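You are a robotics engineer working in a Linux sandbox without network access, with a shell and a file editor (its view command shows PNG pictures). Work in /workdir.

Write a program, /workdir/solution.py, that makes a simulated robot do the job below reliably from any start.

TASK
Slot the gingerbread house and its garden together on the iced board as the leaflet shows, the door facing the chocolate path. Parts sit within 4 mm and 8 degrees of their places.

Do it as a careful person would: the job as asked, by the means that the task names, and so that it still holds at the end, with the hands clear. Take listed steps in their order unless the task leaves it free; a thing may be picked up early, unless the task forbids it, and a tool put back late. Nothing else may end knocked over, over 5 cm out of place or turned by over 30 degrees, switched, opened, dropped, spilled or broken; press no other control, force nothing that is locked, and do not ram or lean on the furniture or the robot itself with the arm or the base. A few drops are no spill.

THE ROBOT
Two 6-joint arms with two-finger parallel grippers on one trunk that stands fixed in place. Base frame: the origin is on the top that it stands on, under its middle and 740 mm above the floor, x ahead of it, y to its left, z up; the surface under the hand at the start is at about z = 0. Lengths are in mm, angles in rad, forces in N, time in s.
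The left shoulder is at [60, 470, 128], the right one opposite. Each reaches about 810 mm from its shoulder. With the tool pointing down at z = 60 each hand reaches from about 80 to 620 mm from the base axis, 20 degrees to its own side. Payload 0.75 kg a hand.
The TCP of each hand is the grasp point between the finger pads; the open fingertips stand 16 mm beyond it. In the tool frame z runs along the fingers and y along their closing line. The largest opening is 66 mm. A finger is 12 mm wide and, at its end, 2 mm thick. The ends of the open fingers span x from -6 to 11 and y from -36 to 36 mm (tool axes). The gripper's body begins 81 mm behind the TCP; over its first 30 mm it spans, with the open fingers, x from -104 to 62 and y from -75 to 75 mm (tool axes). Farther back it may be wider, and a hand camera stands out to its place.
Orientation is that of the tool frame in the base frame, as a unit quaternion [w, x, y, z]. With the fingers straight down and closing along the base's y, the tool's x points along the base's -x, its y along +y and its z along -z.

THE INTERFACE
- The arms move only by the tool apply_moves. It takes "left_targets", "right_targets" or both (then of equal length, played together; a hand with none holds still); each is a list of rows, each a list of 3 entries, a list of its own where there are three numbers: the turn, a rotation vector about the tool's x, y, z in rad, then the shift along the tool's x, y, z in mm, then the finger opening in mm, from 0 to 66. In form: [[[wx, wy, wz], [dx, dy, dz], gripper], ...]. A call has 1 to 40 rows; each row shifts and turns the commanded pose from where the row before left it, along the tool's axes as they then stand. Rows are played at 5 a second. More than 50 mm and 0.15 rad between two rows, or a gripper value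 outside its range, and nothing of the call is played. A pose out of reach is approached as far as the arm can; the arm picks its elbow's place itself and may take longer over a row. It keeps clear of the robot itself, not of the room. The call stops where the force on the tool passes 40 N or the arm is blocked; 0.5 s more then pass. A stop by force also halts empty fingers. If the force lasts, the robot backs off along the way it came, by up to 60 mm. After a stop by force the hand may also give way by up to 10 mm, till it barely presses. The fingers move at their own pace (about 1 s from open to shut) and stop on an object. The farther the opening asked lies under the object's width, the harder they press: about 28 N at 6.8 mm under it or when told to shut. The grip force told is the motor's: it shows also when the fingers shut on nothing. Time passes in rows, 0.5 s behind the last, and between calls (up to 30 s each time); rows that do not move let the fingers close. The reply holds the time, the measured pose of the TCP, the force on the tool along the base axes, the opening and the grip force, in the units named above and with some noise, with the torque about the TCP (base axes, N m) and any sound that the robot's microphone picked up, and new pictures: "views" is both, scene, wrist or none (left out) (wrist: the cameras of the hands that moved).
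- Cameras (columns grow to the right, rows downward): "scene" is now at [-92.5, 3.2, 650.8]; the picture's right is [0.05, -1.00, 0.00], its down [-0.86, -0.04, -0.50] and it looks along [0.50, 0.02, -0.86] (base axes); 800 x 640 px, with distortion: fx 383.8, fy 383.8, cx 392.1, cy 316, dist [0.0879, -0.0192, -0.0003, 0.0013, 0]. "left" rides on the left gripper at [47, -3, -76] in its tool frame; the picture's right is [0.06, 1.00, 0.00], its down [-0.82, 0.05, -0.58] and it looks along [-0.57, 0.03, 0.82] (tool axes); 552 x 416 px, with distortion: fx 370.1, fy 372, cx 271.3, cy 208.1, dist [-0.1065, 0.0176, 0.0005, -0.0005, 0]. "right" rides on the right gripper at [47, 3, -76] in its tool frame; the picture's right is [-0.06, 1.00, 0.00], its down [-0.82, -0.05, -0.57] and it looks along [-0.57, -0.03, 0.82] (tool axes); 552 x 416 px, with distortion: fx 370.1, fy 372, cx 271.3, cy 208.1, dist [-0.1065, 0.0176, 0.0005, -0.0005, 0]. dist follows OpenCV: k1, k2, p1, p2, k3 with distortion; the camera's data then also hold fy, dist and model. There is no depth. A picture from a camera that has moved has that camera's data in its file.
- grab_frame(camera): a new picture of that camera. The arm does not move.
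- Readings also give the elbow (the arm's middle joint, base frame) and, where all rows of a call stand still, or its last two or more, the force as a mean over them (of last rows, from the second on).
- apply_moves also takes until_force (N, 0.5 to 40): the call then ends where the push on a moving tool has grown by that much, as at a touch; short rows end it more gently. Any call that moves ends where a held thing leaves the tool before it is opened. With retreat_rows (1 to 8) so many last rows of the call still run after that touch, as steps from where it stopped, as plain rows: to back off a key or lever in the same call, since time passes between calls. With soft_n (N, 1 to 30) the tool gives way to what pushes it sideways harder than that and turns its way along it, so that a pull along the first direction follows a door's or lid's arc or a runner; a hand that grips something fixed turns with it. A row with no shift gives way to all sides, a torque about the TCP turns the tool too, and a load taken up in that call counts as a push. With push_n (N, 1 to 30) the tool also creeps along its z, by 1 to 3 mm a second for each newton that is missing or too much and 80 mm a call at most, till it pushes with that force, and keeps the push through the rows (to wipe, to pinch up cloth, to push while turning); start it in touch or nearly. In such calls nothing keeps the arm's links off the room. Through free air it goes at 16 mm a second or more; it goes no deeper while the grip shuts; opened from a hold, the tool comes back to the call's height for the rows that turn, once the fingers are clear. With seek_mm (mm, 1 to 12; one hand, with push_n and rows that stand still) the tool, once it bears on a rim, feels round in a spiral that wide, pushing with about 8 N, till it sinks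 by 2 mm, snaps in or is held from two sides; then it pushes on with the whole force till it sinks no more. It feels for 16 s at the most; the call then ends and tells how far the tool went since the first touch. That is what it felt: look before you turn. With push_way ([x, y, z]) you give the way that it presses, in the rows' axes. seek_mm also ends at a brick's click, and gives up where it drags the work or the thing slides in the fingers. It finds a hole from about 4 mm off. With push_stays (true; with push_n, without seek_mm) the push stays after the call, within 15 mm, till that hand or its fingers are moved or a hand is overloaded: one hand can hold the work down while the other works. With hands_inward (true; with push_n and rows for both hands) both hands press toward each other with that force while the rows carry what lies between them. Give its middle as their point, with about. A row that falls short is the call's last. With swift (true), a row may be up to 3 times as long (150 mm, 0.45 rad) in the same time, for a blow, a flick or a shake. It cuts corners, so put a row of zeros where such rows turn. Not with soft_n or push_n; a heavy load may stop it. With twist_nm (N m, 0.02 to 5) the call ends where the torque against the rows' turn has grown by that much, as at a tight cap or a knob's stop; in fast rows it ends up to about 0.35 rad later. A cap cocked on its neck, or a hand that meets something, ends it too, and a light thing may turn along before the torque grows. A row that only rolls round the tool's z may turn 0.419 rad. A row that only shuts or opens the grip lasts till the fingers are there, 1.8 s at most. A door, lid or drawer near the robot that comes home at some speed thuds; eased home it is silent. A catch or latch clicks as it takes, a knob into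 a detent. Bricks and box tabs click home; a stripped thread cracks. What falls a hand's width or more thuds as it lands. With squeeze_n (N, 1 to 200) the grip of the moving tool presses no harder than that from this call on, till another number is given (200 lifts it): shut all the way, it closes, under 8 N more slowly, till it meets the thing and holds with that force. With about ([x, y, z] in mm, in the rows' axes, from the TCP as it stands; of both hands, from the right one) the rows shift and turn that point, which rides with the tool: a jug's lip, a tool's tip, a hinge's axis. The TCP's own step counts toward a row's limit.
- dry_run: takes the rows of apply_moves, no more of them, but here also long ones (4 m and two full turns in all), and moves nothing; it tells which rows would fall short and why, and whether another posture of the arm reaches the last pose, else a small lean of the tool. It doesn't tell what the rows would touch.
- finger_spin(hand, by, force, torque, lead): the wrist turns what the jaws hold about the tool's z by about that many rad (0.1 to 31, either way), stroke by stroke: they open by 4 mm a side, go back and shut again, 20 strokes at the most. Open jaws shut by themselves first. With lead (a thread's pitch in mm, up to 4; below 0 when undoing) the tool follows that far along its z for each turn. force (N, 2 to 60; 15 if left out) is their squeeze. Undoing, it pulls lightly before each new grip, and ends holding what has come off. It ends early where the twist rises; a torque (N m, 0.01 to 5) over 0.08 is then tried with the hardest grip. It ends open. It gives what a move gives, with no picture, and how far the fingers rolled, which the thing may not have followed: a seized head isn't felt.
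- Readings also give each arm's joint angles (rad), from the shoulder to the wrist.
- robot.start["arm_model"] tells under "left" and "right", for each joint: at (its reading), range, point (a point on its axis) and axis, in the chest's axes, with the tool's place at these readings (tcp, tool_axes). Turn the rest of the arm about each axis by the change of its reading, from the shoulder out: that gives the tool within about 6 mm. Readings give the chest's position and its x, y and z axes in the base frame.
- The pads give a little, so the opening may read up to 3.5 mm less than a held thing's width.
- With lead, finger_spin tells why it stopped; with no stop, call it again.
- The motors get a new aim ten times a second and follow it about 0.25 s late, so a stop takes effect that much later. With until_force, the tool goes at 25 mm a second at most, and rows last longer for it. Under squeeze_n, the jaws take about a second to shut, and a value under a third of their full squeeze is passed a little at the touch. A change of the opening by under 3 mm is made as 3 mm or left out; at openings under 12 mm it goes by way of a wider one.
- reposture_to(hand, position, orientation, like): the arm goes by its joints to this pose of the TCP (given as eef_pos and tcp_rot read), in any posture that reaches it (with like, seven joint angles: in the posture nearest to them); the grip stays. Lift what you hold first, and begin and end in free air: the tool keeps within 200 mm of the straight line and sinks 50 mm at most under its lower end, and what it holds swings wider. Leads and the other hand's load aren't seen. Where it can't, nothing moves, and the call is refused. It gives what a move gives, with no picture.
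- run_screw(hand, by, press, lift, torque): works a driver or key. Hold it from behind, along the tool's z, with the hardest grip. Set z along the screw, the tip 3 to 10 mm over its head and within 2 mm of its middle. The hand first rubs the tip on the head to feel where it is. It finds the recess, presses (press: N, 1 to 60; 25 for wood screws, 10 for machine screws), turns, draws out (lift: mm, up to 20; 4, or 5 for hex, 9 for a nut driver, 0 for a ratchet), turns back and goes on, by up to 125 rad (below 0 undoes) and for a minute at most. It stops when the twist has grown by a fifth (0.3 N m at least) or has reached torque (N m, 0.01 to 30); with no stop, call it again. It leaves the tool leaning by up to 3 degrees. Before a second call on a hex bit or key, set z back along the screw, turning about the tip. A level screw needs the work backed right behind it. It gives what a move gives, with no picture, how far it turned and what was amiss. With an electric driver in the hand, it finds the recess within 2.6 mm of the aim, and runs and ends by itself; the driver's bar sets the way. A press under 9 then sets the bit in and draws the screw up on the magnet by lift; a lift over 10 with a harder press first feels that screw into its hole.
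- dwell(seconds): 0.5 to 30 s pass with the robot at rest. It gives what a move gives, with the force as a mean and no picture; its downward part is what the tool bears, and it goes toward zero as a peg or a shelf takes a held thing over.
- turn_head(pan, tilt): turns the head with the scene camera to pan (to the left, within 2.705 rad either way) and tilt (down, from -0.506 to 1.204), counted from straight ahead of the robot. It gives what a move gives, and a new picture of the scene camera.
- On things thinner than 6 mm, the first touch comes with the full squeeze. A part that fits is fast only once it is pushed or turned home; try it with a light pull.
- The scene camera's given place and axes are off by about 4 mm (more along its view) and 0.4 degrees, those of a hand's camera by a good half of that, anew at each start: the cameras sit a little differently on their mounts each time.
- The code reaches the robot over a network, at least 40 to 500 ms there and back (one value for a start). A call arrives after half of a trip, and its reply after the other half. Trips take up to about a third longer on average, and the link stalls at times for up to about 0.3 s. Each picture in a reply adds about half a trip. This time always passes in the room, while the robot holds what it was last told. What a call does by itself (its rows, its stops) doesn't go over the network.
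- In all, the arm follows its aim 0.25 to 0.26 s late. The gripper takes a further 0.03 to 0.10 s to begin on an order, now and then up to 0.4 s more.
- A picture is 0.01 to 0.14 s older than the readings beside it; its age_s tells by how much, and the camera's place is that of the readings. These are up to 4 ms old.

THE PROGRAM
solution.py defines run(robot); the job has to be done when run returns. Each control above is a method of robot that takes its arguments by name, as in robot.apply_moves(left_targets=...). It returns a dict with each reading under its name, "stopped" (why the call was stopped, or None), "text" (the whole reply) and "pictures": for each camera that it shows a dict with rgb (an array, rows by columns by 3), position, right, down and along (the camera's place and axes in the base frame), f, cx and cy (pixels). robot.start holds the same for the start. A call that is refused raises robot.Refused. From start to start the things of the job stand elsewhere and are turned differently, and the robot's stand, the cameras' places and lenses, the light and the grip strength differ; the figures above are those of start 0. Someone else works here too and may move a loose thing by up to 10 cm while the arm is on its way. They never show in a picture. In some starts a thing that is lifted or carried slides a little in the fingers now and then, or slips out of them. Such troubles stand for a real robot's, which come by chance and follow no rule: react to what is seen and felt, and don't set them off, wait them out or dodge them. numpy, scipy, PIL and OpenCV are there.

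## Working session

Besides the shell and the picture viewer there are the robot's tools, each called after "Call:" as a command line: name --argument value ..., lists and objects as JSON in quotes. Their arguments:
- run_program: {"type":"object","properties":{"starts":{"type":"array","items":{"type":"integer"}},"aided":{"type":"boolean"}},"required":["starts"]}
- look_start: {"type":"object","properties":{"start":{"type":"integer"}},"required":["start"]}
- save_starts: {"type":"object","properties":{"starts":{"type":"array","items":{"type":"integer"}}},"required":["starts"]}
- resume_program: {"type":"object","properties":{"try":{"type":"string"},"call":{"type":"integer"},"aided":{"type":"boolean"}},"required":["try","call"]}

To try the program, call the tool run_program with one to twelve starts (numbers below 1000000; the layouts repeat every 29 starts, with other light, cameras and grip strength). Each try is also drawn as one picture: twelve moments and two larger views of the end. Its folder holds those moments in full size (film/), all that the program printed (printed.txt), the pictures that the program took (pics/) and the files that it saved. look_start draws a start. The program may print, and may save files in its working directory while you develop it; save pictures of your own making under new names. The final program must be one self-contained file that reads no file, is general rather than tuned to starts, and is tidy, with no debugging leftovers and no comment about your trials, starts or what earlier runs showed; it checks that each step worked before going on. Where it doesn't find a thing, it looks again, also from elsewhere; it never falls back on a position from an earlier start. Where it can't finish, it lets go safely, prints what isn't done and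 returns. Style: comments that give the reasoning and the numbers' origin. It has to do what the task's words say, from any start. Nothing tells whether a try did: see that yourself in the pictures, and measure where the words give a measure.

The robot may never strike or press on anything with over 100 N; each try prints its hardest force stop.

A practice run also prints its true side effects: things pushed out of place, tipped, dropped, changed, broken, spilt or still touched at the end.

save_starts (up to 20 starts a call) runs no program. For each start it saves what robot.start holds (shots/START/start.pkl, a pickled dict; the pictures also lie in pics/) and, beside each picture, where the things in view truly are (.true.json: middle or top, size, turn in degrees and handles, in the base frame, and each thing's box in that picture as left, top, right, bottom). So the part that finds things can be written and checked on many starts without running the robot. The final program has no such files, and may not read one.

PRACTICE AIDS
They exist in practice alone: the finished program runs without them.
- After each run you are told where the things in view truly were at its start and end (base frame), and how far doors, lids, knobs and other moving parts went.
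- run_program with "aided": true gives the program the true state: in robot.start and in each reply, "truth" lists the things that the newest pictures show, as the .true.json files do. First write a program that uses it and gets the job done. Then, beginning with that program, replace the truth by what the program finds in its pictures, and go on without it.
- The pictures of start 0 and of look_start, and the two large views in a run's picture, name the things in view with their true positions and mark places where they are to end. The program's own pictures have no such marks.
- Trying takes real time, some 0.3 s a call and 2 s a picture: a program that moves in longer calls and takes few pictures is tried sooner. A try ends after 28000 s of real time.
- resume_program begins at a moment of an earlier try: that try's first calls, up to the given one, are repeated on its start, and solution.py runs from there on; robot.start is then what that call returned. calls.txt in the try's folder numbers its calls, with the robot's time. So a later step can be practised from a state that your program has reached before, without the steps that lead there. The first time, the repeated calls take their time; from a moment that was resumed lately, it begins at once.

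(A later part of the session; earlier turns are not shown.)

```bash
cd /workdir && cat src/70_team.py src/80_job.py
```

```text
# --------------------------------------------------------------------------- looking and learning

PARK = {side: solve_joints(side, pose(np.diag([-1., 1, -1]), (300, y, 290))) for side, y in (("left", 390), ("right", -390))}
# What calibration has to find for each arm, with its likely size: the joints' offsets
# (rad; the wrist's make up the task's 2 to 6 degrees) and the camera's seat (mm, rad).
ARM_ERRORS = np.array([0.02, 0.015, 0.015, 0.045, 0.045, 0.045, 2, 2, 2, 0.004, 0.004, 0.004])
BOARD_ERRORS = np.array([6, 6, 0.01, 1e-4, 1e-4, 0.03])


def camera_at(arm, motors, errors):
    return forward(arm.side, motors + errors[..., :6]) @ arm.mount @ twist(errors[..., 6:])


def drift(T, point):
    """The shift of point and the turn that the motion T makes."""
    return np.concatenate([apply(T, point) - point, turn_of(T)], -1)


def slab(height):
    return [(Solid((TABLE[0] + 100, TABLE[2], 0), (TABLE[1], TABLE[3], height)), np.eye(4))]


class Team:
    """Both arms and the cameras, and what they have learnt about the room."""

    def __init__(self, robot):
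        self.robot, self.room, self.random, self.arms = robot, Room(), np.random.default_rng(0), []
        self.arms += [Arm(robot, side, self.arms) for side in OTHER]
        self.unseen = []                    # stands in for things that are not found yet
        self.scene_seat = np.eye(4)

    def other(self, arm):
        return self.arms[arm is self.arms[0]]

    def obstacles(self, arm, *without):
        return solids_of(self.room.things(arm.load, *without)) + self.other(arm).solids() + self.unseen

    def go(self, arm, q, opening=None):
        """Travels to these joint angles; the fingers are at the narrower of the two openings meanwhile."""
        opening = arm.opening if opening is None else opening
        arm.set_opening(min(opening, arm.opening))
        if q is not PARK[arm.side]:
            self.make_way(arm, np.linspace(arm.q, q, 12))
        solids = self.obstacles(arm)
        path = plan_path(arm.side, arm.q, q, lambda at: arm.clearance(at, solids), arm.margin, self.random)
        if path is None:
            raise NoWay(f"the {arm.side} arm finds no clear way")
        arm.travel(path)
        arm.set_opening(opening)

    def park(self, arm):
        if norm((arm.q - PARK[arm.side]) * LEVER) > 40:
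            self.go(arm, PARK[arm.side])

    def make_way(self, arm, q):
        """Parks the other arm if it is idle and near to any of these joint angles of this one."""
        other = self.other(arm)
        if not other.load and (arm.clearance(q, other.solids()) < np.minimum(arm.clearance(q, []), 35)).any():
            self.park(other)

    def view(self, picture, T):
        return View(picture, T, [solid for arm in self.arms for solid in arm.solids()])

    def look(self, arm):
        picture = arm.rest(1, views="wrist")["pictures"][arm.side]
        return self.view(picture, arm.T @ arm.camera)

    def overview(self, pan=0.0, tilt=1.0):
        picture = self.arms[0].call(self.robot.turn_head, pan=pan, tilt=tilt)["pictures"]["scene"]
        return self.view(picture, camera_pose(picture) @ self.scene_seat)

    def prospects(self, arm, subject, landmarks, distances, lowest, keep_clear=()):
        """The arm's viewpoints on the subject, and what each would tell."""
        options = viewpoints(arm, subject.middle(), self.obstacles(arm) + list(keep_clear), distances, lowest)
        others, body = self.room.things(), self.other(arm).solids()
        cameras = (Camera(arm.lens, T @ arm.camera, hand_solids(T, 66) + body) for T in forward(arm.side, options))
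        return options, np.reshape([information(camera, subject, landmarks, others) for camera in cameras], (-1, 6, 6))

    def tour(self, arm, options, gains, known, regret):
        """Visits one viewpoint after another, always the one that leaves the least regret, and yields its picture.
        known is the information at hand, and gains what each viewpoint adds to it."""
        while len(options):
            best = np.argmin(regret(known + gains) + norm((options - arm.q) * LEVER) / 3000)
            try:
                self.go(arm, options[best], 66)
                known = known + gains[best]
                yield self.look(arm)
            except NoWay:
                pass
            options, gains = np.delete(options, best, 0), np.delete(gains, best, 0)

    def observe(self, arm, subject, count, landmarks=(), views=(), keep_clear=(), distances=(150, 210), lowest=12):
        """Adds count close pictures of the subject to views; a turn weighs as much as the shift it makes 60 mm away."""
        options, gains = self.prospects(arm, subject, list(landmarks), distances, lowest, keep_clear)
        known = np.diag(np.repeat([4, 0.1], 3) ** -2) + sum(
            information(view, subject, list(landmarks), self.room.things()) for view in views)

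        def regret(H):
            return np.sqrt(np.diagonal(np.linalg.inv(H), 0, 1, 2) @ np.repeat([1, 60 ** 2], 3))

        return list(views) + list(itertools.islice(self.tour(arm, options, gains, known, regret), count))

    def calibrate(self):
        """Each hand photographs the board in five postures, chosen to tell its errors apart. The board's
        place and both arms' errors are then those with which all these pictures agree."""
        board, sightings = self.room.board, []
        middle, first_guess = board.middle(), board.T
        for arm in self.arms:
            options, gains = self.prospects(arm, board, [], (230,), 44)
            moved = camera_at(arm, options[:, None], np.diag(ARM_ERRORS)) @ inverse(camera_at(arm, options, np.zeros(12)))[:, None]
            slopes = drift(moved.reshape(-1, 4, 4), middle).reshape(-1, 12, 6)
            gains = 8 * slopes @ gains @ np.swapaxes(slopes, 1, 2)
            tour = self.tour(arm, options, gains, np.eye(12), lambda H: -np.linalg.slogdet(H)[1] / 10)
            for view in itertools.islice(tour, 9):
                seen = Thing("board", board.shape, board.T)
                astray = twist(self.random.normal(size=(20000, 6)) * np.repeat([10, 3 * DEG], 3))
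                if hunt([view], seen, [], view.T @ astray @ inverse(view.T) @ board.T, 4, 2, np.inf, 4) > 0.5:
                    weight = np.linalg.cholesky(8 * information(view, seen, [], []))
                    sightings.append((arm, arm.motors, inverse(view.T) @ seen.T, weight))
                    self.adjust(sightings, first_guess)
                if sum(sighting[0] is arm for sighting in sightings) == 5:
                    break
            else:
                raise Trouble(f"the {arm.side} hand's camera does not find the board")
            self.park(arm)
        for arm in self.arms:
            arm.margin = 14.0

    def adjust(self, sightings, first_guess):
        board, middle = self.room.board, self.room.board.middle()

        def unpack(x):
            errors = x * np.r_[ARM_ERRORS, ARM_ERRORS, BOARD_ERRORS]
            return dict(zip(self.arms, (errors[:12], errors[12:24]))), first_guess @ twist(errors[24:])

        def residuals(x):
            errors, T = unpack(x)
            return np.concatenate([x] + [drift(camera_at(arm, motors, errors[arm]) @ seen @ inverse(T), middle) @ weight
                                         for arm, motors, seen, weight in sightings])

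        errors, board.T = unpack(least_squares(residuals, np.zeros(30), loss="soft_l1", f_scale=2).x)
        for arm in self.arms:
            arm.offset, arm.camera = errors[arm][:6], arm.mount @ twist(errors[arm][6:])

    def register(self, view, shifts=1.5, turns=0.4):
        """Corrects the camera's pose by the board in its picture."""
        board = self.room.board
        seen, others = Thing("board", board.shape, board.T), self.room.things(board)
        if len(view.visible_marks(seen, others)) > 25:
            if locate([view], seen, others, Doubt(seen, view.T, shifts, turns)) < 0.35:
                raise Trouble("the board is not where it was")
            view.T = board.T @ inverse(seen.T) @ view.T

    def pinpoint(self, views, part, frame, shifts, turns):
        """Corrects the part's pose by the pictures; if they suit it poorly, it is sought farther off."""
        others, before, results = self.room.things(), part.T, []
        for widen in (1, 2.5):
            part.T = before
            doubt = Doubt(part, frame, np.multiply(shifts, widen), np.multiply(turns, widen))
            results.append((locate(views, part, others, doubt) - 0.02 * widen, part.T))
            if results[0][0] > 0.6:
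                break
        support, T = max(results, key=lambda result: result[0])
        part.T = T if support > FOUND else before
        return support > FOUND

    def begin(self):
        """Nothing but the leaflet is over 130 mm high, so the arms can get out of the picture once that is found."""
        for arm in self.arms:
            arm.rezero()
        picture = self.robot.start["pictures"]["scene"]
        self.room.find_fitting(self.view(picture, camera_pose(picture)), self.room.leaflet)
        self.unseen = slab(130)
        self.find_fittings()
        self.unseen = slab(90)
        self.calibrate()
        view = self.overview()
        told = view.T
        self.register(view, 4, 0.4)
        self.scene_seat = inverse(told) @ view.T

    def find_fittings(self):
        room = self.room
        for arm in self.arms:
            self.park(arm)
        for pan, tilt in ((0, 1.0), (0.4, 0.9), (-0.4, 0.9), (0, 0.7)):
            view = self.overview(pan, tilt)
            if all([room.find_fitting(view, thing) for thing in (room.board, room.leaflet, room.rack, room.tray)]):
                return view
        raise Trouble("the board, the leaflet, the rack or the tray is not to be seen")

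    def survey(self):
        """Checks everything in an overview, and goes close to each patch that could be a missing part."""
        room, self.unseen = self.room, []
        views = [self.find_fittings()]
        for part in room.parts:
            if part.known and not isinstance(part.parent, Arm):
                support, count = views[0].support(part, room.things())
                if count > 20 and support < 0.2:
                    room.lose(part)
        self.unseen, visited = slab(90), [np.zeros(3)]
        while lost := [part for part in room.parts if not part.known]:
            spots = np.vstack([room.suspects(view) for view in views])
            spots = spots[norm(spots[:, None] - visited).min(1) > 25]
            if not len(spots) or len(visited) > 12:
                break
            visited.append(spots[0])
            arm = min(self.arms, key=lambda arm: norm(SHOULDER[arm.side] - spots[0]) + 400 * bool(arm.load))
            self.park(self.other(arm))
            close = self.observe(arm, Part("chimney", shift(spots[0] - 15 * Z)), 2, distances=(200, 240), lowest=44)
            views += close
            self.identify(close, lost, spots[0])
        self.unseen = []

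    def identify(self, views, lost, spot):
        """Which of the lost parts lie near spot, as these pictures show."""
        room = self.room
        for thing in (room.board, room.rack, room.tray):
            if views and norm(thing.middle() - spot) < 250:
                room.refit(views, thing)
        while views and lost:
            kinds = {part.name: part for part in lost}
            score, part = max(((room.find_part(views, part, spot, 50), part) for part in kinds.values()), key=lambda s: s[0])
            if score < 0.5:
                break
            room.note(part)
            lost = [other for other in lost if other is not part and other.name != part.name]
            break


# --------------------------------------------------------------------------- building

IN_HAND = (3, 1.5, 3), (3, 5, 3)        # mm and degrees by which a part may have moved in the fingers


class Builder(Team):
    """Takes parts, passes them on and slots them in."""

    def stand_off(self, arm, tool, least, opening, solids):
        """How far back along its axis the hand begins or ends a straight run to tool:
        least mm, or up to 42 more where that is farther from other things."""
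        backs = least + np.arange(0, 43, 6)
        q = solve_joints(arm.side, tool @ shift(np.outer(-backs, Z)))
        gap = np.where(joint_room(q) > 0, clearance(arm.side, q, opening, solids), -FAR)
        passable = np.minimum.accumulate(gap) >= min(gap[0], 6) - 1
        return backs[np.argmax(np.minimum(gap, 22) * passable - 99 * ~passable)]

    def opening_for(self, arm, part, grip):
        """As wide as the neighbours allow, so that the fingers pass the part with room to spare."""
        q = solve_joints(arm.side, part.T @ grip["T"] @ shift(np.outer([0, -0.5, -1], grip["back"] * Z)))
        solids = self.obstacles(arm, part)
        options = np.minimum(grip["width"] + SPARE + np.array([0, 3, 6, 10]), 66)
        gap = np.array([clearance(arm.side, q, opening, solids).min() for opening in options])
        return options[np.argmax(np.minimum(gap, (options - grip["width"]) / 2) + options / 100)]

    def take(self, arm, part, grip):
        """Grips a part that rests somewhere or that the other hand holds out."""
        giver = part.parent if isinstance(part.parent, Arm) else None
        tool = part.T @ grip["T"]
        self.make_way(arm, solve_joints(arm.side, np.array([tool, shift(lift_of(part)) @ tool])))
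        opening = self.opening_for(arm, part, grip)
        back = self.stand_off(arm, tool, grip["back"], opening, self.obstacles(arm))
        self.go(arm, solve_joints(arm.side, tool @ shift(-back * Z)), opening)
        views = [self.look(arm)]
        if giver:
            views.append(self.look(giver))
            found = self.pinpoint(views, part, giver.T @ shift(PINCH), *IN_HAND)
            fit(views, [part], self.room.things(), [Doubt(part, shift(part.middle()), 2, 2), camera_doubt(views[1])])
        else:
            found = self.pinpoint(views, part, shift(part.middle()), (2.5, 2.5, 1), 2.5)
        if not found:
            if not giver:
                self.room.lose(part)
            raise Trouble(f"the {part.name} is not where it was")
        tool = part.T @ grip["T"]
        way, arm.grip = tool[:3, 2], grip
        arm.settle(tool @ shift(-back * Z), PINCH, way)
        if arm.slide(tool, PINCH, way, 10) < 3:
            arm.set_opening(0)
        if not grip["width"] - 4.5 < arm.gap < grip["width"] + 3:
            arm.set_opening(opening)
            self.back_off(arm)
            raise Trouble(f"the fingers missed the {part.name}")
        lift = lift_of(part)
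        self.room.pick(part, arm)
        if giver:
            self.let_go(giver)
        elif arm.slide(shift(lift) @ arm.T, PINCH, unit(lift), 7) > 6:
            raise Trouble(f"the {part.name} does not come free")
        if not self.pinpoint([self.look(arm)], part, arm.T @ shift(PINCH), *IN_HAND):
            raise Trouble(f"the {part.name} is not seen in the hand")

    def let_go(self, arm):
        part, arm.load = arm.load, None
        if part.parent is arm:
            self.room.note(part)
        grip = arm.grip.copy()
        grip["T"] = inverse(part.T) @ arm.T
        arm.set_opening(self.opening_for(arm, part, grip))
        self.back_off(arm)

    def back_off(self, arm):
        """Draws the open fingers straight back from a part."""
        back = self.stand_off(arm, arm.T, arm.grip["back"], arm.opening, self.obstacles(arm))
        arm.slide(arm.T @ shift(-back * Z), PINCH, -arm.T[:3, 2], 10)
        arm.grip = None

    def hand_over(self, giver, route):
        part = giver.load
        self.go(giver, solve_joints(giver.side, route.via @ inverse(part.local)))
        self.take(self.other(giver), part, route.second)

    def measure(self, views, part, place, frame, shifts, turns):
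        """Where the part and those it sits on are, all relative to the board as the same pictures show it."""
        room, anchors = self.room, [anchor.part for anchor, _ in place.anchors]
        for view in views:
            self.register(view)
        doubts = [camera_doubt(view) for view in views] + [Doubt(a, shift(a.middle()), 0.7, 0.7) for a in anchors]
        if anchors:
            fit(views, [room.board] + anchors, room.things(), doubts)
        if not self.pinpoint(views, part, frame, shifts, turns):
            raise Trouble(f"the {part.name} is not seen where it should be")
        fit(views, [part, room.board] + anchors, room.things(), doubts + [Doubt(part, frame, shifts, turns)])

    def insert(self, arm, place):
        """Holds the part over its place, has the other hand look at it from two sides, and lowers it."""
        room, part, watcher = self.room, arm.load, self.other(arm)
        goal, landmarks = place.goal(room.board), [room.board] + [anchor.part for anchor, _ in place.anchors]
        costs = place_costs(arm.side, part.kind, goal, place, arm.held_by(), solids_of(room.things(part)), 0.06)
        part.T = part.T @ part.kind.turns[costs.argmin()]
        up, top = goal[:3, 2], place.depth + HOVER

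        def tool_at(height):
            return shift(height * up) @ place.goal(room.board) @ inverse(part.local)

        def point():
            return apply(part.local, place.point)

        def check(views, shifts=IN_HAND[0], turns=IN_HAND[1]):
            self.measure(views, part, place, arm.T @ shift(PINCH), shifts, turns)

        course = solve_joints(arm.side, np.array([tool_at(top), tool_at(0), tool_at(0) @ shift(-(arm.grip["back"] + 30) * Z)]))
        self.make_way(arm, course)
        self.go(arm, course[0])
        sweep = [solid for q in course[1:] for solid in arm_solids(arm.side, q, arm.gap + 17)] + part.solids(goal)
        for attempt in range(3):
            check(self.observe(watcher, part, 2, landmarks, [self.look(arm)], sweep))
            arm.settle(tool_at(place.depth + 6), point(), up)
            check([self.look(arm), self.look(watcher)], 0.7, 0.7)
            arm.settle(tool_at(place.depth + 5), point(), up)
            arm.slide(tool_at(0), point(), -up, 5)
            check([self.look(arm), self.look(watcher)])
            miss = arm.miss(tool_at(0), point())
            if miss @ -up < 2.5 and norm(miss) < 4:
                break
            arm.slide(shift((top + miss @ up) * up) @ arm.T, point(), up, 7)
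        else:
            raise Trouble(f"the {part.name} does not go in")
        self.let_go(arm)
        self.measure(self.observe(watcher, part, 1, landmarks, [self.look(arm)]), part, place, shift(part.middle()), 1.5, 2)
        room.note(part)

    def set_down(self, arm, T):
        self.insert(arm, Place(arm.load.name, inverse(self.room.board.T) @ T, 4, arm.load.shape.middle()))

    def advance(self, place):
        """The next move toward filling the place, planned from how things stand now."""
        room = self.room
        arm = next((arm for arm in self.arms if arm.load), None)
        if arm is None:
            parts = [place.part] if place.part else [p for p in room.parts if p.name == place.name and p.known and not p.place]
            routes = [(find_route(room, part, place, None), part) for part in parts]
            route, part = min(routes, key=lambda option: option[0].cost, default=(NO_ROUTE, None))
            if route is NO_ROUTE:
                raise Trouble(f"no {place.name} can be brought to its place")
            return self.take(self.arms[route.side == "right"], part, route.grip)
        route = find_route(room, arm.load, place, (arm.side, arm.held_by()))
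        if route is NO_ROUTE:
            raise Trouble(f"the {place.name} cannot be brought to its place by this grip")
        if route.via is None:
            self.insert(arm, place)
        elif route.second is None:
            self.set_down(arm, route.via)
        else:
            self.hand_over(arm, route)

    def recover(self):
        """Gets the hands out of wherever they stopped and looks at everything anew."""
        for arm in self.arms:
            if arm.load and arm.gap < arm.grip["width"] / 2:
                self.room.lose(arm.load)
                arm.load = arm.grip = None
        self.survey()

    def build(self):
        room = self.room
        self.begin()
        self.survey()
        for step in room.steps:
            for place in sorted(step, key=lambda place: -(room.board.T @ place.T)[:2, 3].sum()):
                troubles = 0
                while not place.done(room.board) and troubles < 3:
                    try:
                        self.advance(place)
                    except Trouble as trouble:
                        print(trouble)
                        troubles += 1
                        self.recover()
        for arm in self.arms:
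            self.park(arm)


def run(robot):
    Builder(robot).build()
```

```bash
cd /workdir && cat dev/suffix.py dev/lib.py dev/ed.py; ls dev; cat pl py; nproc
```

```text
# ---- development only
import pickle,time,glob,os,sys,traceback
np.set_printoptions(suppress=True,linewidth=220,precision=1)
CFG=dict(stop_after=None,only=None,verbose=1)
#CFG
class D: n=0;t=0;t0=time.time();truth=None;depth=0;k=0;shots=[];calls=[]
def P(*a): print('%4d %4.0f %4.0fs'%(D.n,D.t,time.time()-D.t0),' '*D.depth,*a,flush=True)
_call=Arm.call
def call(self,control,**k):
    r=_call(self,control,**k);D.n+=1;D.t=r['t'];D.last=r
    if r.get('truth') and r['pictures']: D.truth=r['truth']['things'] if isinstance(r['truth'],dict) else r['truth']
    D.calls.append((D.n,self.side,control.__name__,self.q.copy(),self.motors.copy(),self.aim.copy(),self.gap,r[self.side+'_ft_force']))
    if r['stopped'] or 'heard' in r['text'] or 'out of reach' in r['text']: P('!!',self.side,r['stopped'],[l for l in r['text'].split('\n') if 'heard' in l or 'reach' in l],r[self.side+'_ft_force'])
    return r
Arm.call=call
KEY={'wall':'side wall','man':'gingerbread man'}
def vs_truth(part):
    if not D.truth: return ''
    c=[t for t in D.truth if KEY.get(part.name,part.name) in t['name']]
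    if not c: return 'no truth'
    t=min(c,key=lambda t:norm(t['centre']-part.middle()))
    return 'est-true %s tilt %.0f/%.0f yaw %.0f/%.0f'%(part.middle()-t['centre'],np.degrees(np.arccos(part.T[2,2])),t['tilt'],np.degrees(np.arctan2(part.T[1,0],part.T[0,0])),t['yaw'])
def draw(view,things,others):
    im=view.rgb.copy()
    for t in things:
        m=view.visible_marks(t,others)
        if not len(m): continue
        uv,n,_=view.edges(m,t.T);off,cl=view.match(m,uv,n,2)
        for p,o,c in zip(uv,off,cl):
            cv2.circle(im,tuple(np.round(p*8).astype(int)),6,(0,255,0) if c>0 and abs(o)<.8 else (255,255,0) if c>0 else (255,0,255),-1,cv2.LINE_AA,3)
    return im
def state(b):
    r=b.room;fit_=[r.board,r.leaflet,r.rack,r.tray];pl=list(itertools.chain(*r.steps));owners=[None]+fit_+b.arms
    return dict(t=D.t,n=D.n,fit=[(f.T,f in r.fittings) for f in fit_],seat=b.scene_seat,lens={a.side:dict(a.lens,rgb=a.lens['rgb'].shape) for a in b.arms},
        parts=[(p.local,[o is p.parent for o in owners].index(True),p.known,pl.index(p.place) if p.place else None) for p in r.parts],
        arms=[dict({k:getattr(a,k) for k in 'offset camera mount opening grip margin aim band q T gap motors'.split()},load=r.parts.index(a.load) if a.load else None) for a in b.arms],
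        extra={k:v for k,v in b.__dict__.items() if isinstance(v,(int,float,bool))})
def restore(b,s):
    r=b.room;fit_=[r.board,r.leaflet,r.rack,r.tray];pl=list(itertools.chain(*r.steps));owners=[None]+fit_+b.arms
    for f,(T,k) in zip(fit_,s['fit']): f.T=T
    r.fittings=[f for f,(T,k) in zip(fit_,s['fit']) if k];b.scene_seat=s['seat']
    for p,(l,o,k,i) in zip(r.parts,s['parts']):
        p.parent,p.local,p.known,p.place=owners[o],l,k,None if i is None else pl[i]
        if i is not None: pl[i].part=p
    for a,d in zip(b.arms,s['arms']):
        a.__dict__.update(d);a.load=None if d['load'] is None else r.parts[d['load']]
    b.__dict__.update(s['extra'])
def keep(tag,views,things,**more):
    b=D.b;D.k+=1;name='dbg/%04d_%03d_%s'%(D.n,D.k,tag.replace(' ','_'))
    if not views: return
    ims=[draw(v,things,b.room.things()) for v in views];h=max(i.shape[0] for i in ims)
    cv2.imwrite(name+'.jpg',np.hstack([cv2.copyMakeBorder(i,0,h-i.shape[0],0,0,0) for i in ims])[...,::-1])
    pickle.dump(dict(state=state(b),views=[(v.raw,v.T,v.T0,v.qs) for v in views],truth=D.truth,**more),open(name+'.pkl','wb'))
_view=Team.view
def view(self,picture,T):
    v=_view(self,picture,T);v.T0=T;v.qs=[(a.side,a.q,a.gap) for a in self.arms]
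    v.raw=dict(picture,rgb=cv2.imencode('.png',picture['rgb'])[1]);return v
Team.view=view
def wrap(cls,name,before=None,after=None,indent=True):
    f=getattr(cls,name) if cls else globals()[name]
    def g(*a,**k):
        x=before(*a,**k) if before else None
        D.depth+=indent
        try: r=f(*a,**k)
        finally: D.depth-=indent
        if after: after(r,x,*a,**k)
        return r
    if cls: setattr(cls,name,g)
    else: globals()[name]=g
def dT(A,B,p):
    d=drift(A@inverse(B),p);return '%s %s'%(d[:3],d[3:]/DEG)
def sup(views,p): return ' '.join('%.2f/%d'%v.support(p,D.b.room.things()) for v in views)
def a_pin(r,x,b,views,part,*a):
    P('pin',part.name,r,sup(views,part),'moved',dT(part.T,x,part.middle()),vs_truth(part));keep('pin_'+part.name,views,[part],before=x,part=b.room.parts.index(part),args=a)
wrap(Team,'pinpoint',lambda b,v,p,*a:p.T,a_pin)
def a_meas(r,x,b,views,part,place,*a):
    P('measured',sup(views,part),'board',sup(views,b.room.board),'off goal',dT(part.T,place.goal(b.room.board),apply(part.T,place.point)),'miss %.1f %.1f'%place.miss(part,b.room.board),'cams',*['%.1f'%norm(drift(v.T@inverse(v.T0),part.middle())[:3]) for v in views])
wrap(Builder,'measure',None,a_meas)
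def a_fp(r,x,room,views,part,near,*a):
    P('find',part.name,'%.2f'%r,part.middle(),vs_truth(part),'%.0fs'%(time.time()-x))
    if r>.35: keep('find_'+part.name,views,[part],near=near)
wrap(Room,'find_part',lambda *a:time.time(),a_fp)
wrap(Room,'find_fitting',None,lambda r,x,room,v,t:P('fitting',t.name,r,t.T[:2,3],'%.1f'%(turn_of(t.T)[2]/DEG),'%.2f/%d'%v.support(room.group(t)[0],room.group(t)[1])))
wrap(Room,'lose',lambda room,p:sys._getframe(2).f_code.co_name not in('note','pick') and P('LOSE',p.name),None,0)
def a_adj(r,x,b,s,g):
    if len(s)%5==0:
        res=np.array([drift(forward(a.side,m+a.offset)@a.camera@seen@inverse(b.room.board.T),b.room.board.middle()) for a,m,seen,w in s])
        P('calib',*[(1000*a.offset,drift(inverse(a.mount)@a.camera,0*X)*np.repeat([1,1000],3)) for a in b.arms],'res',res.std(0)*np.repeat([10,1000],3),b.room.board.T[:2,3])
wrap(Team,'adjust',None,a_adj)
wrap(Team,'identify',lambda b,v,l,s,*a:P('identify at',s,len(v)))
def g2s(g): return '%s w%.0f z%s b%d'%(apply(g['T'],PINCH).round(),g['width'],g['T'][:3,2],g['back'])
wrap(None,'find_route',lambda *a:time.time(),lambda r,x,room,part,*a:P('route',part.name,r.side,'%.1f'%r.cost,g2s(r.grip) if r.side else '','' if r.via is None else r.via[:3,3],'' if r.second is None else g2s(r.second),'%.0fs'%(time.time()-x)))
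wrap(Builder,'take',lambda b,a,p,g:P('TAKE',a.side,p.name,g2s(g)))
wrap(Builder,'insert',lambda b,a,p:P('INSERT',a.side,p.name,p.T[:3,3]))
wrap(Builder,'recover',lambda b:P('RECOVER'))
wrap(Arm,'slide',lambda a,g,p,w,*r:(D.n,a.miss(g,p)@w),lambda r,x,a,g,p,w,*_:(CFG['verbose'] or r>1.5) and P('slide',a.side,'%.0f in %d, short %.1f, aside %.1f'%(x[1],D.n-x[0],r,norm(np.cross(a.miss(g,p),w))),'f',D.last[a.side+'_ft_force']))
wrap(Arm,'settle',lambda *a:D.n,lambda r,x,a,g,p,w:CFG['verbose'] and P('settle',a.side,D.n-x,a.miss(g,p),'%.1f'%(norm(turn_of(inverse(a.T)@g))/DEG)))
wrap(Arm,'travel',lambda *a:D.t,lambda r,x,a,path:CFG['verbose']>1 and P('travel',a.side,len(path),a.T[:3,3],'err',a.miss(forward(a.side,path[-1]),0*X),'%.0fs'%(D.t-x)))
wrap(Arm,'set_opening',lambda a,o:a.opening,lambda r,x,a,o:o==0 and P('shut',a.side,a.gap))
class Stop(Exception): pass
def b_adv(b,place):
    pickle.dump(state(b),open('state_%04d.pkl'%D.n,'wb'))
    if CFG['stop_after'] is not None and sum(p.place is not None for p in b.room.parts)>=CFG['stop_after']: raise Stop
wrap(Builder,'advance',b_adv,None,0)
def run(robot):
    os.makedirs('dbg',exist_ok=True)
    if robot.start['t']>0:
        for f in sorted(glob.glob('/workdir/runs/*/state_*.pkl'))[::-1]:
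            s=pickle.load(open(f,'rb'))
            if abs(s['t']-robot.start['t'])<.01 and norm(s['arms'][0]['motors']-read_joints(robot.start,'left'))<.01: break
        else: print('no state');return
        robot.start['pictures']={k:dict(v,rgb=np.zeros(v['rgb'],np.uint8)) for k,v in s['lens'].items()}
    b=D.b=Builder(robot)
    if robot.start['t']>0:
        print('restored',f);restore(b,s);D.n=s['n'];_s=b.survey
        b.begin=lambda:None
        def once(): b.survey=_s
        b.survey=once
    try: b.build()
    except Stop: pass
    except Exception: print(traceback.format_exc())
    for pl in itertools.chain(*b.room.steps): print('END',pl.name,pl.part and '%.1f %.1f'%pl.miss(pl.part,b.room.board),end='; ')
    P('finished');pickle.dump(D.calls,open('calls.pkl','wb'));print('\n'*3000)
import sys,pickle,glob,time,json
sys.path.insert(0,'/workdir/dev')
for f in sorted(glob.glob('/workdir/src/[1-8]*.py')): exec(compile(open(f).read(),f,'exec'))
np.set_printoptions(suppress=True,linewidth=200,precision=2)
def overlay(view,things,others=None,s=2,crop=None,robot=False):
    im=cv2.resize(view.rgb,None,fx=s,fy=s,interpolation=cv2.INTER_CUBIC)
    for t in things:
        m=view.visible_marks(t,others if others is not None else things)
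        if not len(m): continue
        uv,n,_=view.edges(m,t.T);off,cl=view.match(m,uv,n,2)
        for p,o,c in zip(uv,off,cl):
            col=(0,255,0) if c>0 and abs(o)<.8 else (255,255,0) if c>0 else (255,0,255)
            cv2.circle(im,tuple(np.round(((p+.5)*s-.5)*8).astype(int)),8,col,-1,cv2.LINE_AA,3)
    if robot:
        g=grid(np.arange(0,view.size[0],6),np.arange(0,view.size[1],6));P=np.c_[(g-view.centre)/view.focal,np.ones(len(g))]*900
        for p in g[hidden(P,np.zeros(3),view.robot,1.5)]: cv2.circle(im,tuple((p*s).astype(int)),1,(0,160,255),-1)
    if crop is not None:
        c=view.pixels(apply(inverse(view.T),crop[0]))*s;w,h=crop[1:]
        im=cv2.getRectSubPix(im,(w,h),(float(round(c[0]))+.5*(w%2==0),float(round(c[1]))+.5*(h%2==0)))
    return im
def montage(ims,n,path='/workdir/tmp/m.png'):
    h=max(i.shape[0] for i in ims);w=max(i.shape[1] for i in ims)
    ims=[cv2.copyMakeBorder(i,0,h-i.shape[0],0,w-i.shape[1],0) for i in ims]
    ims+=[ims[0]*0]*(-len(ims)%n)
    cv2.imwrite(path,np.vstack([np.hstack(ims[i:i+n]) for i in range(0,len(ims),n)])[...,::-1])
def label(im,t):
    im=im.copy();cv2.putText(im,t,(4,16),0,.5,(0,0,0),3);cv2.putText(im,t,(4,16),0,.5,(255,255,0),1);return im
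def logview(l):
    side=l['side'];p=l['o']['pictures'][side];o=l['o']
    rs=hand_solids(l['T'],o[side+'_finger_gap'])
    rs=hand_solids(l['Tc']@inverse(camera_pose(p))@read_tool(o,side),o[side+'_finger_gap'])
    if l.get('holder') is not None: rs+=hand_solids(l['holder'],o[('left' if side=='right' else 'right')+'_finger_gap'])
    return View(p,l['Tc'].copy(),rs)
def truth_of(o):
    t=o['truth'];return t['things'] if isinstance(t,dict) else t

LEAF={0:(517,-199,-85),1:(527,-233,-87),2:(516,-236,-90),3:(526,-259,-87),4:(518,-231,-91),5:(514,-301,-86),6:(533,-308,-85),7:(505,-293,-91),8:(513,-254,-96),9:(535,-297,-88),10:(492,-294,-91),11:(518,-285,-92),12:(523,-273,-87),13:(526,-235,-88),14:(524,-247,-95),15:(497,-262,-89),16:(470,-244,-87),17:(510,-232,-94),18:(519,-269,-94),19:(514,-289,-88),20:(461,-283,-91),21:(526,-224,-92),22:(467,-311,-87),23:(505,-288,-81),24:(502,-281,-98),25:(488,-241,-91),26:(497,-293,-89),27:(525,-224,-87),28:(509,-226,-92)}
def true_room(n):
    tr=json.load(open(f'/workdir/shots/{n}/pics/000_scene.true.json'))['things'];room=Room()
    def named(k): return [t for t in tr if k in t['name']]
    b=named('iced')[0];room.board.T=level(*b['centre'][:2],0,b['yaw'])
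    d=named('door')[0];room.rack.T=level(*d['centre'][:2],0,d['yaw'])
    f=min(named('fence'),key=lambda t:t['centre'][0]);room.tray.T=level(*f['centre'][:2],0,f['yaw'])
    x,y,a=LEAF[n];room.leaflet.T=level(x,y,0,a)
    room.fittings=[room.board,room.leaflet,room.rack,room.tray]
    for p,t in zip(room.parts[10:],named('roof')+named('chim')+named('lolli')):
        R=spin(Z,t['yaw'])@spin(X,t['tilt'])
        if p.name=='chimney' and t['tilt']>80 and t['centre'][2]>16: R=spin(Z,t['yaw'])@spin(Y,90)
        p.T=shift(t['centre'])@R@shift(-p.shape.middle())
    for p in room.parts: p.known=True
    return room
def desc(g):
    return '%s w%.0f z%s x%s b%d c%.1f'%(apply(g['T'],PINCH).round(),g['width'],g['T'][:3,2].round(1),g['T'][:3,0].round(1),g['back'],g['cost'])
def why(room,side,part,P,lift,top=3):
    res=[]
    for g in all_grips(part.kind):
        tool=P@g['T'];qs=solve_joints(side,np.array([tool,tool@shift(-g['back']*Z),shift(lift)@tool]))
        if joint_room(qs[0])<-0.1: continue
        op=np.array([g["width"]+SPARE]*2+[g['width']])
        c=clearance(side,qs,op,solids_of(room.things(part)))
        res.append((min(c.min(),100*joint_room(qs).min()),g,qs,op,c))
    for _,g,qs,op,c in sorted(res,key=lambda r:-r[0])[:top]:
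        k=c.argmin();d={t.name:clearance(side,qs[k,None],op[k],t.solids())[0] for t in room.things(part)};d['room']=clearance(side,qs[k,None],op[k],[])[0]-.001
        print('     ',side,desc(g),'gaps',c.round(1),min(d,key=d.get),'room',joint_room(qs).round(2),qs[joint_room(qs).argmin()].round(1))

class FakeRobot: Refused=Exception
_sfx=open('/workdir/dev/suffix.py').read()
exec(_sfx[_sfx.index('def state(b)'):_sfx.index('def keep(')])
def load(pattern):
    f=sorted(glob.glob('/workdir/runs/'+pattern+'*.pkl'))[-1];d=pickle.load(open(f,'rb'));s=d.get('state',d)
    r=FakeRobot();r.start=pickle.load(open('/workdir/shots/0/start.pkl','rb'));b=Builder(r);restore(b,s)
    for a in b.arms: a.lens=dict(s['lens'][a.side],rgb=np.zeros(s['lens'][a.side]['rgb'],np.uint8))
    vs=[]
    for raw,T,T0,qs in d.get('views',[]):
        v=View(dict(raw,rgb=cv2.imdecode(raw['rgb'],1)),T0,[x for a in qs for x in arm_solids(*a)]);v.T=T;v.T0=T0;vs.append(v)
    return b,vs,d
def dT(A,B,p):
    d=drift(A@inverse(B),p);return '%s %s'%(d[:3],d[3:]/DEG)
def sub(f,a,b,n=1):
    import glob
    f=glob.glob('/workdir/src/%s*'%f)[0] if f.isdigit() else '/workdir/'+f
    s=open(f).read();assert a in s,(f,a);assert n!=1 or s.count(a)==1,('several',f,a)
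    open(f,'w').write(s.replace(a,b))
def between(f,a,b,new):
    import glob
    f=glob.glob('/workdir/src/%s*'%f)[0] if f.isdigit() else '/workdir/'+f
    s=open(f).read();i=s.index(a);j=s.index(b,i+1) if b else len(s)
    open(f,'w').write(s[:i]+new+s[j:])
__pycache__
an1.py
b1.py
ba0.py
c1.py
cam.py
ed.py
f1.py
f2.py
faces.py
k1.py
kin.py
lib.py
p1.py
suffix.py
t1.py
t2.py
t3.py
t4.py
t5.py
t6.py
t7.py
t8.py
xc.py
xl.py
#!/bin/bash
# pl [run dir glob]: printed log of the newest run
d=$(ls -d /workdir/runs/${1:-*} | tail -1); grep -v '^$' $d/printed.txt | cut -c1-${W:-230}
#!/bin/bash
cd /workdir; OMP_NUM_THREADS=1 OPENBLAS_NUM_THREADS=1 PYTHONPATH=$PYTHONPATH:/workdir/dev exec python3 "$@"
2
```

View /workdir/start0/pics/000_scene.png

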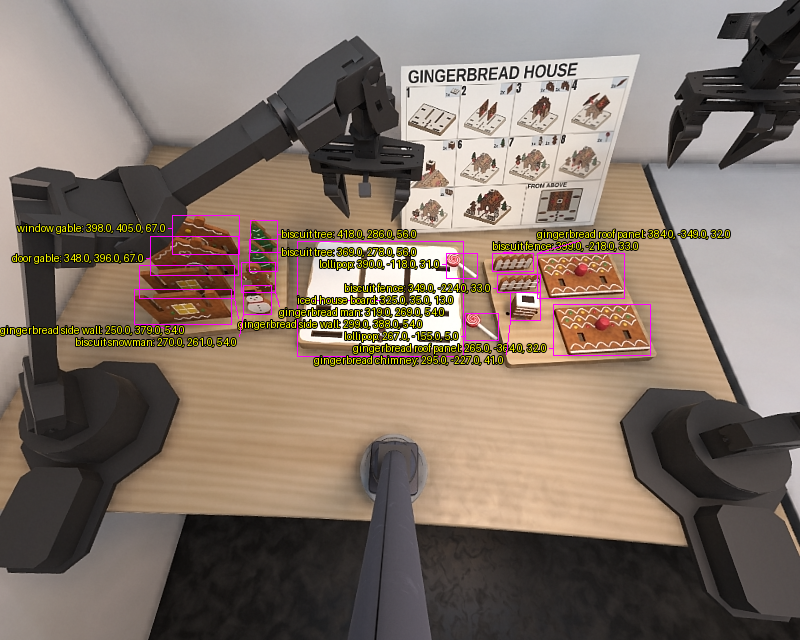

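```bash
cd /workdir && cat dev/f1.py dev/c1.py dev/b1.py; ls runs; ls runs/020_start21 | head -30; head -60 solution.py | tail -5; tail -60 solution.py
```

```text
from lib import *
t=time.time()
for k,kind in KINDS.items():
    g=all_grips(kind);print(k,len(g),round(kind.heft,2),'%.1fs'%(time.time()-t),end='; ')
print()
rng=np.random.default_rng(0)
for n in map(int,sys.argv[1:]):
    room=true_room(n);out=[];t=time.time()
    for step in room.steps:
        for place in sorted(step,key=lambda p:-(room.board.T@p.T)[:2,3].sum()):
            rs=[(find_route(room,p,place,None,rng),p) for p in room.parts if p.name==place.name and p.place is None]
            r,p=min(rs,key=lambda x:x[0].cost)
            out.append('%s:%s%s%.0f'%(place.name[:3],(r.side or '?')[0].upper(),'' if r.via is None else 't' if r.second is None else 'h',r.cost))
            p.T=room.board.T@place.T;p.ride(room.board);p.place=place;place.part=p
    print(n,' '.join(out),'%.0fs'%(time.time()-t),flush=True)
from lib import *
np.set_printoptions(precision=1)
d=sorted(glob.glob('runs/'+sys.argv[1]+'*'))[-1];C=pickle.load(open(d+'/calls.pkl','rb'))
def aim_of(i): return next((c[5] for c in C[i+1:] if c[1]==C[i][1]),C[i][5])
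for r in sys.argv[2:]:
    a,b=map(int,r.split('-'));last=None
    for i,(n,side,name,q,m,aim,gap,f) in enumerate(C):
        if a<=n<=b:
            T=forward(side,q);aim=aim_of(i);tau=jacobian(side,q)[:3].T@f/1000
            if last is None or last[0]!=side: print(n,side,'q',(q*100).round(),T[:3,3],'lead',(1000*(aim-m)).round());T0=T
            else: print(n,'dpos',apply(T,70*Z)-apply(T0,70*Z),'dq',(1000*(m-last[1])).round(),'lead',(1000*(aim-m)).round(),'f',f)
            last=side,m,aim
from lib import *
np.set_printoptions(precision=2)
acc=collections.defaultdict(list)
for n in ('0108','0134','0163','0196','0247','0271','0219'):
    b,vs,d=load('020*/dbg/'+n);p=b.room.parts[d['part']];room=b.room
    if b.arms[0].load:
        a=b.arms[0];vs[0].robot=[(s,inverse(vs[0].T0)@T) for s,T in hand_solids(a.T,a.gap+5)]
    goal=min((room.board.T@pl.T for pl in room.steps[0]),key=lambda T:norm(T[:3,3]-p.T[:3,3]))
    out=[]
    for use in (vs[1:],vs,vs[:2],[vs[0],vs[-1]],vs[1:2],vs[-1:]):
        T0=p.T;Ts=[v.T for v in vs]
        for _ in range(2): fit(use,[p,room.board],room.things(),[camera_doubt(v) for v in use]+[Doubt(p,shift(p.middle()),3,3)])
        out.append(str((p.T[:3,3]-goal[:3,3]).round(1)))
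        if use is vs:
          s=' '.join('%.2f/%d'%v.support(p,room.things()) for v in vs)
          for k,v in enumerate(vs):
            for t in (p,room.board):
                m=v.visible_marks(t,room.things());uv,nn,g=v.edges(m,t.T);off,cl=v.match(m,uv,nn,2);mm=off/norm(g)
                for mk,o,c,x in zip(m,off,cl,mm):
                    if c>.4:
                        P=mk['point'];out_=np.cross(mk['along'],mk['face'])
                        if t is p: key='icing%+d'%np.sign(out_[2]) if mk['radius'] else 'window %s'%np.round(out_[[0,2]]) if mk['colour']==WHITE else 'rim z%d'%P[2] if P[2]<.1 or P[2]>91.9 else 'rim x%d'%abs(P[0]) if 10<P[2]<84 else 'other'
                        else: key='board slot %s'%('near' if out_@(apply(inverse(t.T),v.T[:3,3])-P)<0 else 'far') if abs(abs(P[0])-45)<7 and P[1]>-35 else 'board other'
                        acc[(k>0,key)].append((o,x))
        p.T=T0
        for v,T in zip(vs,Ts): v.T=T
    print(n,s,*out)
for k in sorted(acc): 
    a=np.array(acc[k])
    if len(a)>10: print(k,len(a),np.median(a,0),a[:,0].std().round(2))
002_start1
004_start21
005_start21
006_start21
007_start13
007_start21
008_start21
009_start21
010_start21
011_start21
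012_start15
012_start21
012_start7
013_start21
014_start21
015_start21
016_start21
017_start21
018_start21
019_start21
020_start21
021_start21
calls.pkl
calls.txt
dbg
film
film.png
pics
printed.txt
solution.py
state_0078.pkl
state_0102.pkl
state_0190.pkl
state_0219.pkl
state_0240.pkl
state_0299.pkl
def inverse(T):
    R = np.swapaxes(T[..., :3, :3], -1, -2)
    return pose(R, -(R @ T[..., :3, 3:])[..., 0])


            if route is NO_ROUTE:
                raise Trouble(f"no {place.name} can be brought to its place")
            return self.take(self.arms[route.side == "right"], part, route.grip)
        route = find_route(room, arm.load, place, (arm.side, arm.held_by()))
        if route is NO_ROUTE:
            raise Trouble(f"the {place.name} cannot be brought to its place by this grip")
        if route.via is None:
            self.insert(arm, place)
        elif route.second is None:
            self.set_down(arm, route.via)
        else:
            self.hand_over(arm, route)

    def recover(self):
        """Gets the hands out of wherever they stopped and looks at everything anew."""
        for arm in self.arms:
            if arm.load and arm.gap < arm.grip["width"] / 2:
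                self.room.lose(arm.load)
                arm.load = arm.grip = None
        self.survey()

    def build(self):
        room = self.room
        self.begin()
        self.survey()
        for step in room.steps:
            for place in sorted(step, key=lambda place: -(room.board.T @ place.T)[:2, 3].sum()):
                troubles = 0
                while not place.done(room.board) and troubles < 3:
                    try:
                        self.advance(place)
                    except Trouble as trouble:
                        print(trouble)
                        troubles += 1
                        self.recover()
        for arm in self.arms:
            self.park(arm)


def run(robot):
    Builder(robot).build()
import pickle,time
def run(robot):
    b=Builder(robot);a=b.arms[0];a.rezero();L=[]
    rng=np.random.default_rng(0)
    q0=solve_joints('left',pose(rot(Z,1.0)@np.diag([-1.,1,-1]),(330,80,170)));a.travel([a.q,q0])
    for mode in ('rows','post','rows3'):
        t=time.time()
        for i in range(60):
            step=rng.normal(size=6)*0.004*(rng.random(6)<.7)+0.3*(q0-a.motors)
            band=dead_band(a.q);aim=a.motors+step+np.where(np.abs(step)>.0007,band[(step>0)*1,np.arange(6)],band.mean(0))
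            m=a.motors
            if mode=='post':
                T=forward('left',aim);x,y,z,w=Rotation.from_matrix(T[:3,:3]).as_quat()
                r=a.call(robot.reposture_to,hand='left',position=T[:3,3].tolist(),orientation=[w,x,y,z],like=np.insert(aim*JOINT_SIGN['left'],2,0).tolist());a.aim=aim
            else: r=a.play([aim]*(1 if mode=='rows' else 3))
            L.append((mode,m,aim,a.motors,step,r['left_ft_force'],r['left_moment'],r['t']))
        print(mode,time.time()-t,r['t'],r['text'])
    pickle.dump(L,open('L.pkl','wb'))
    print('\n'*3000)
```

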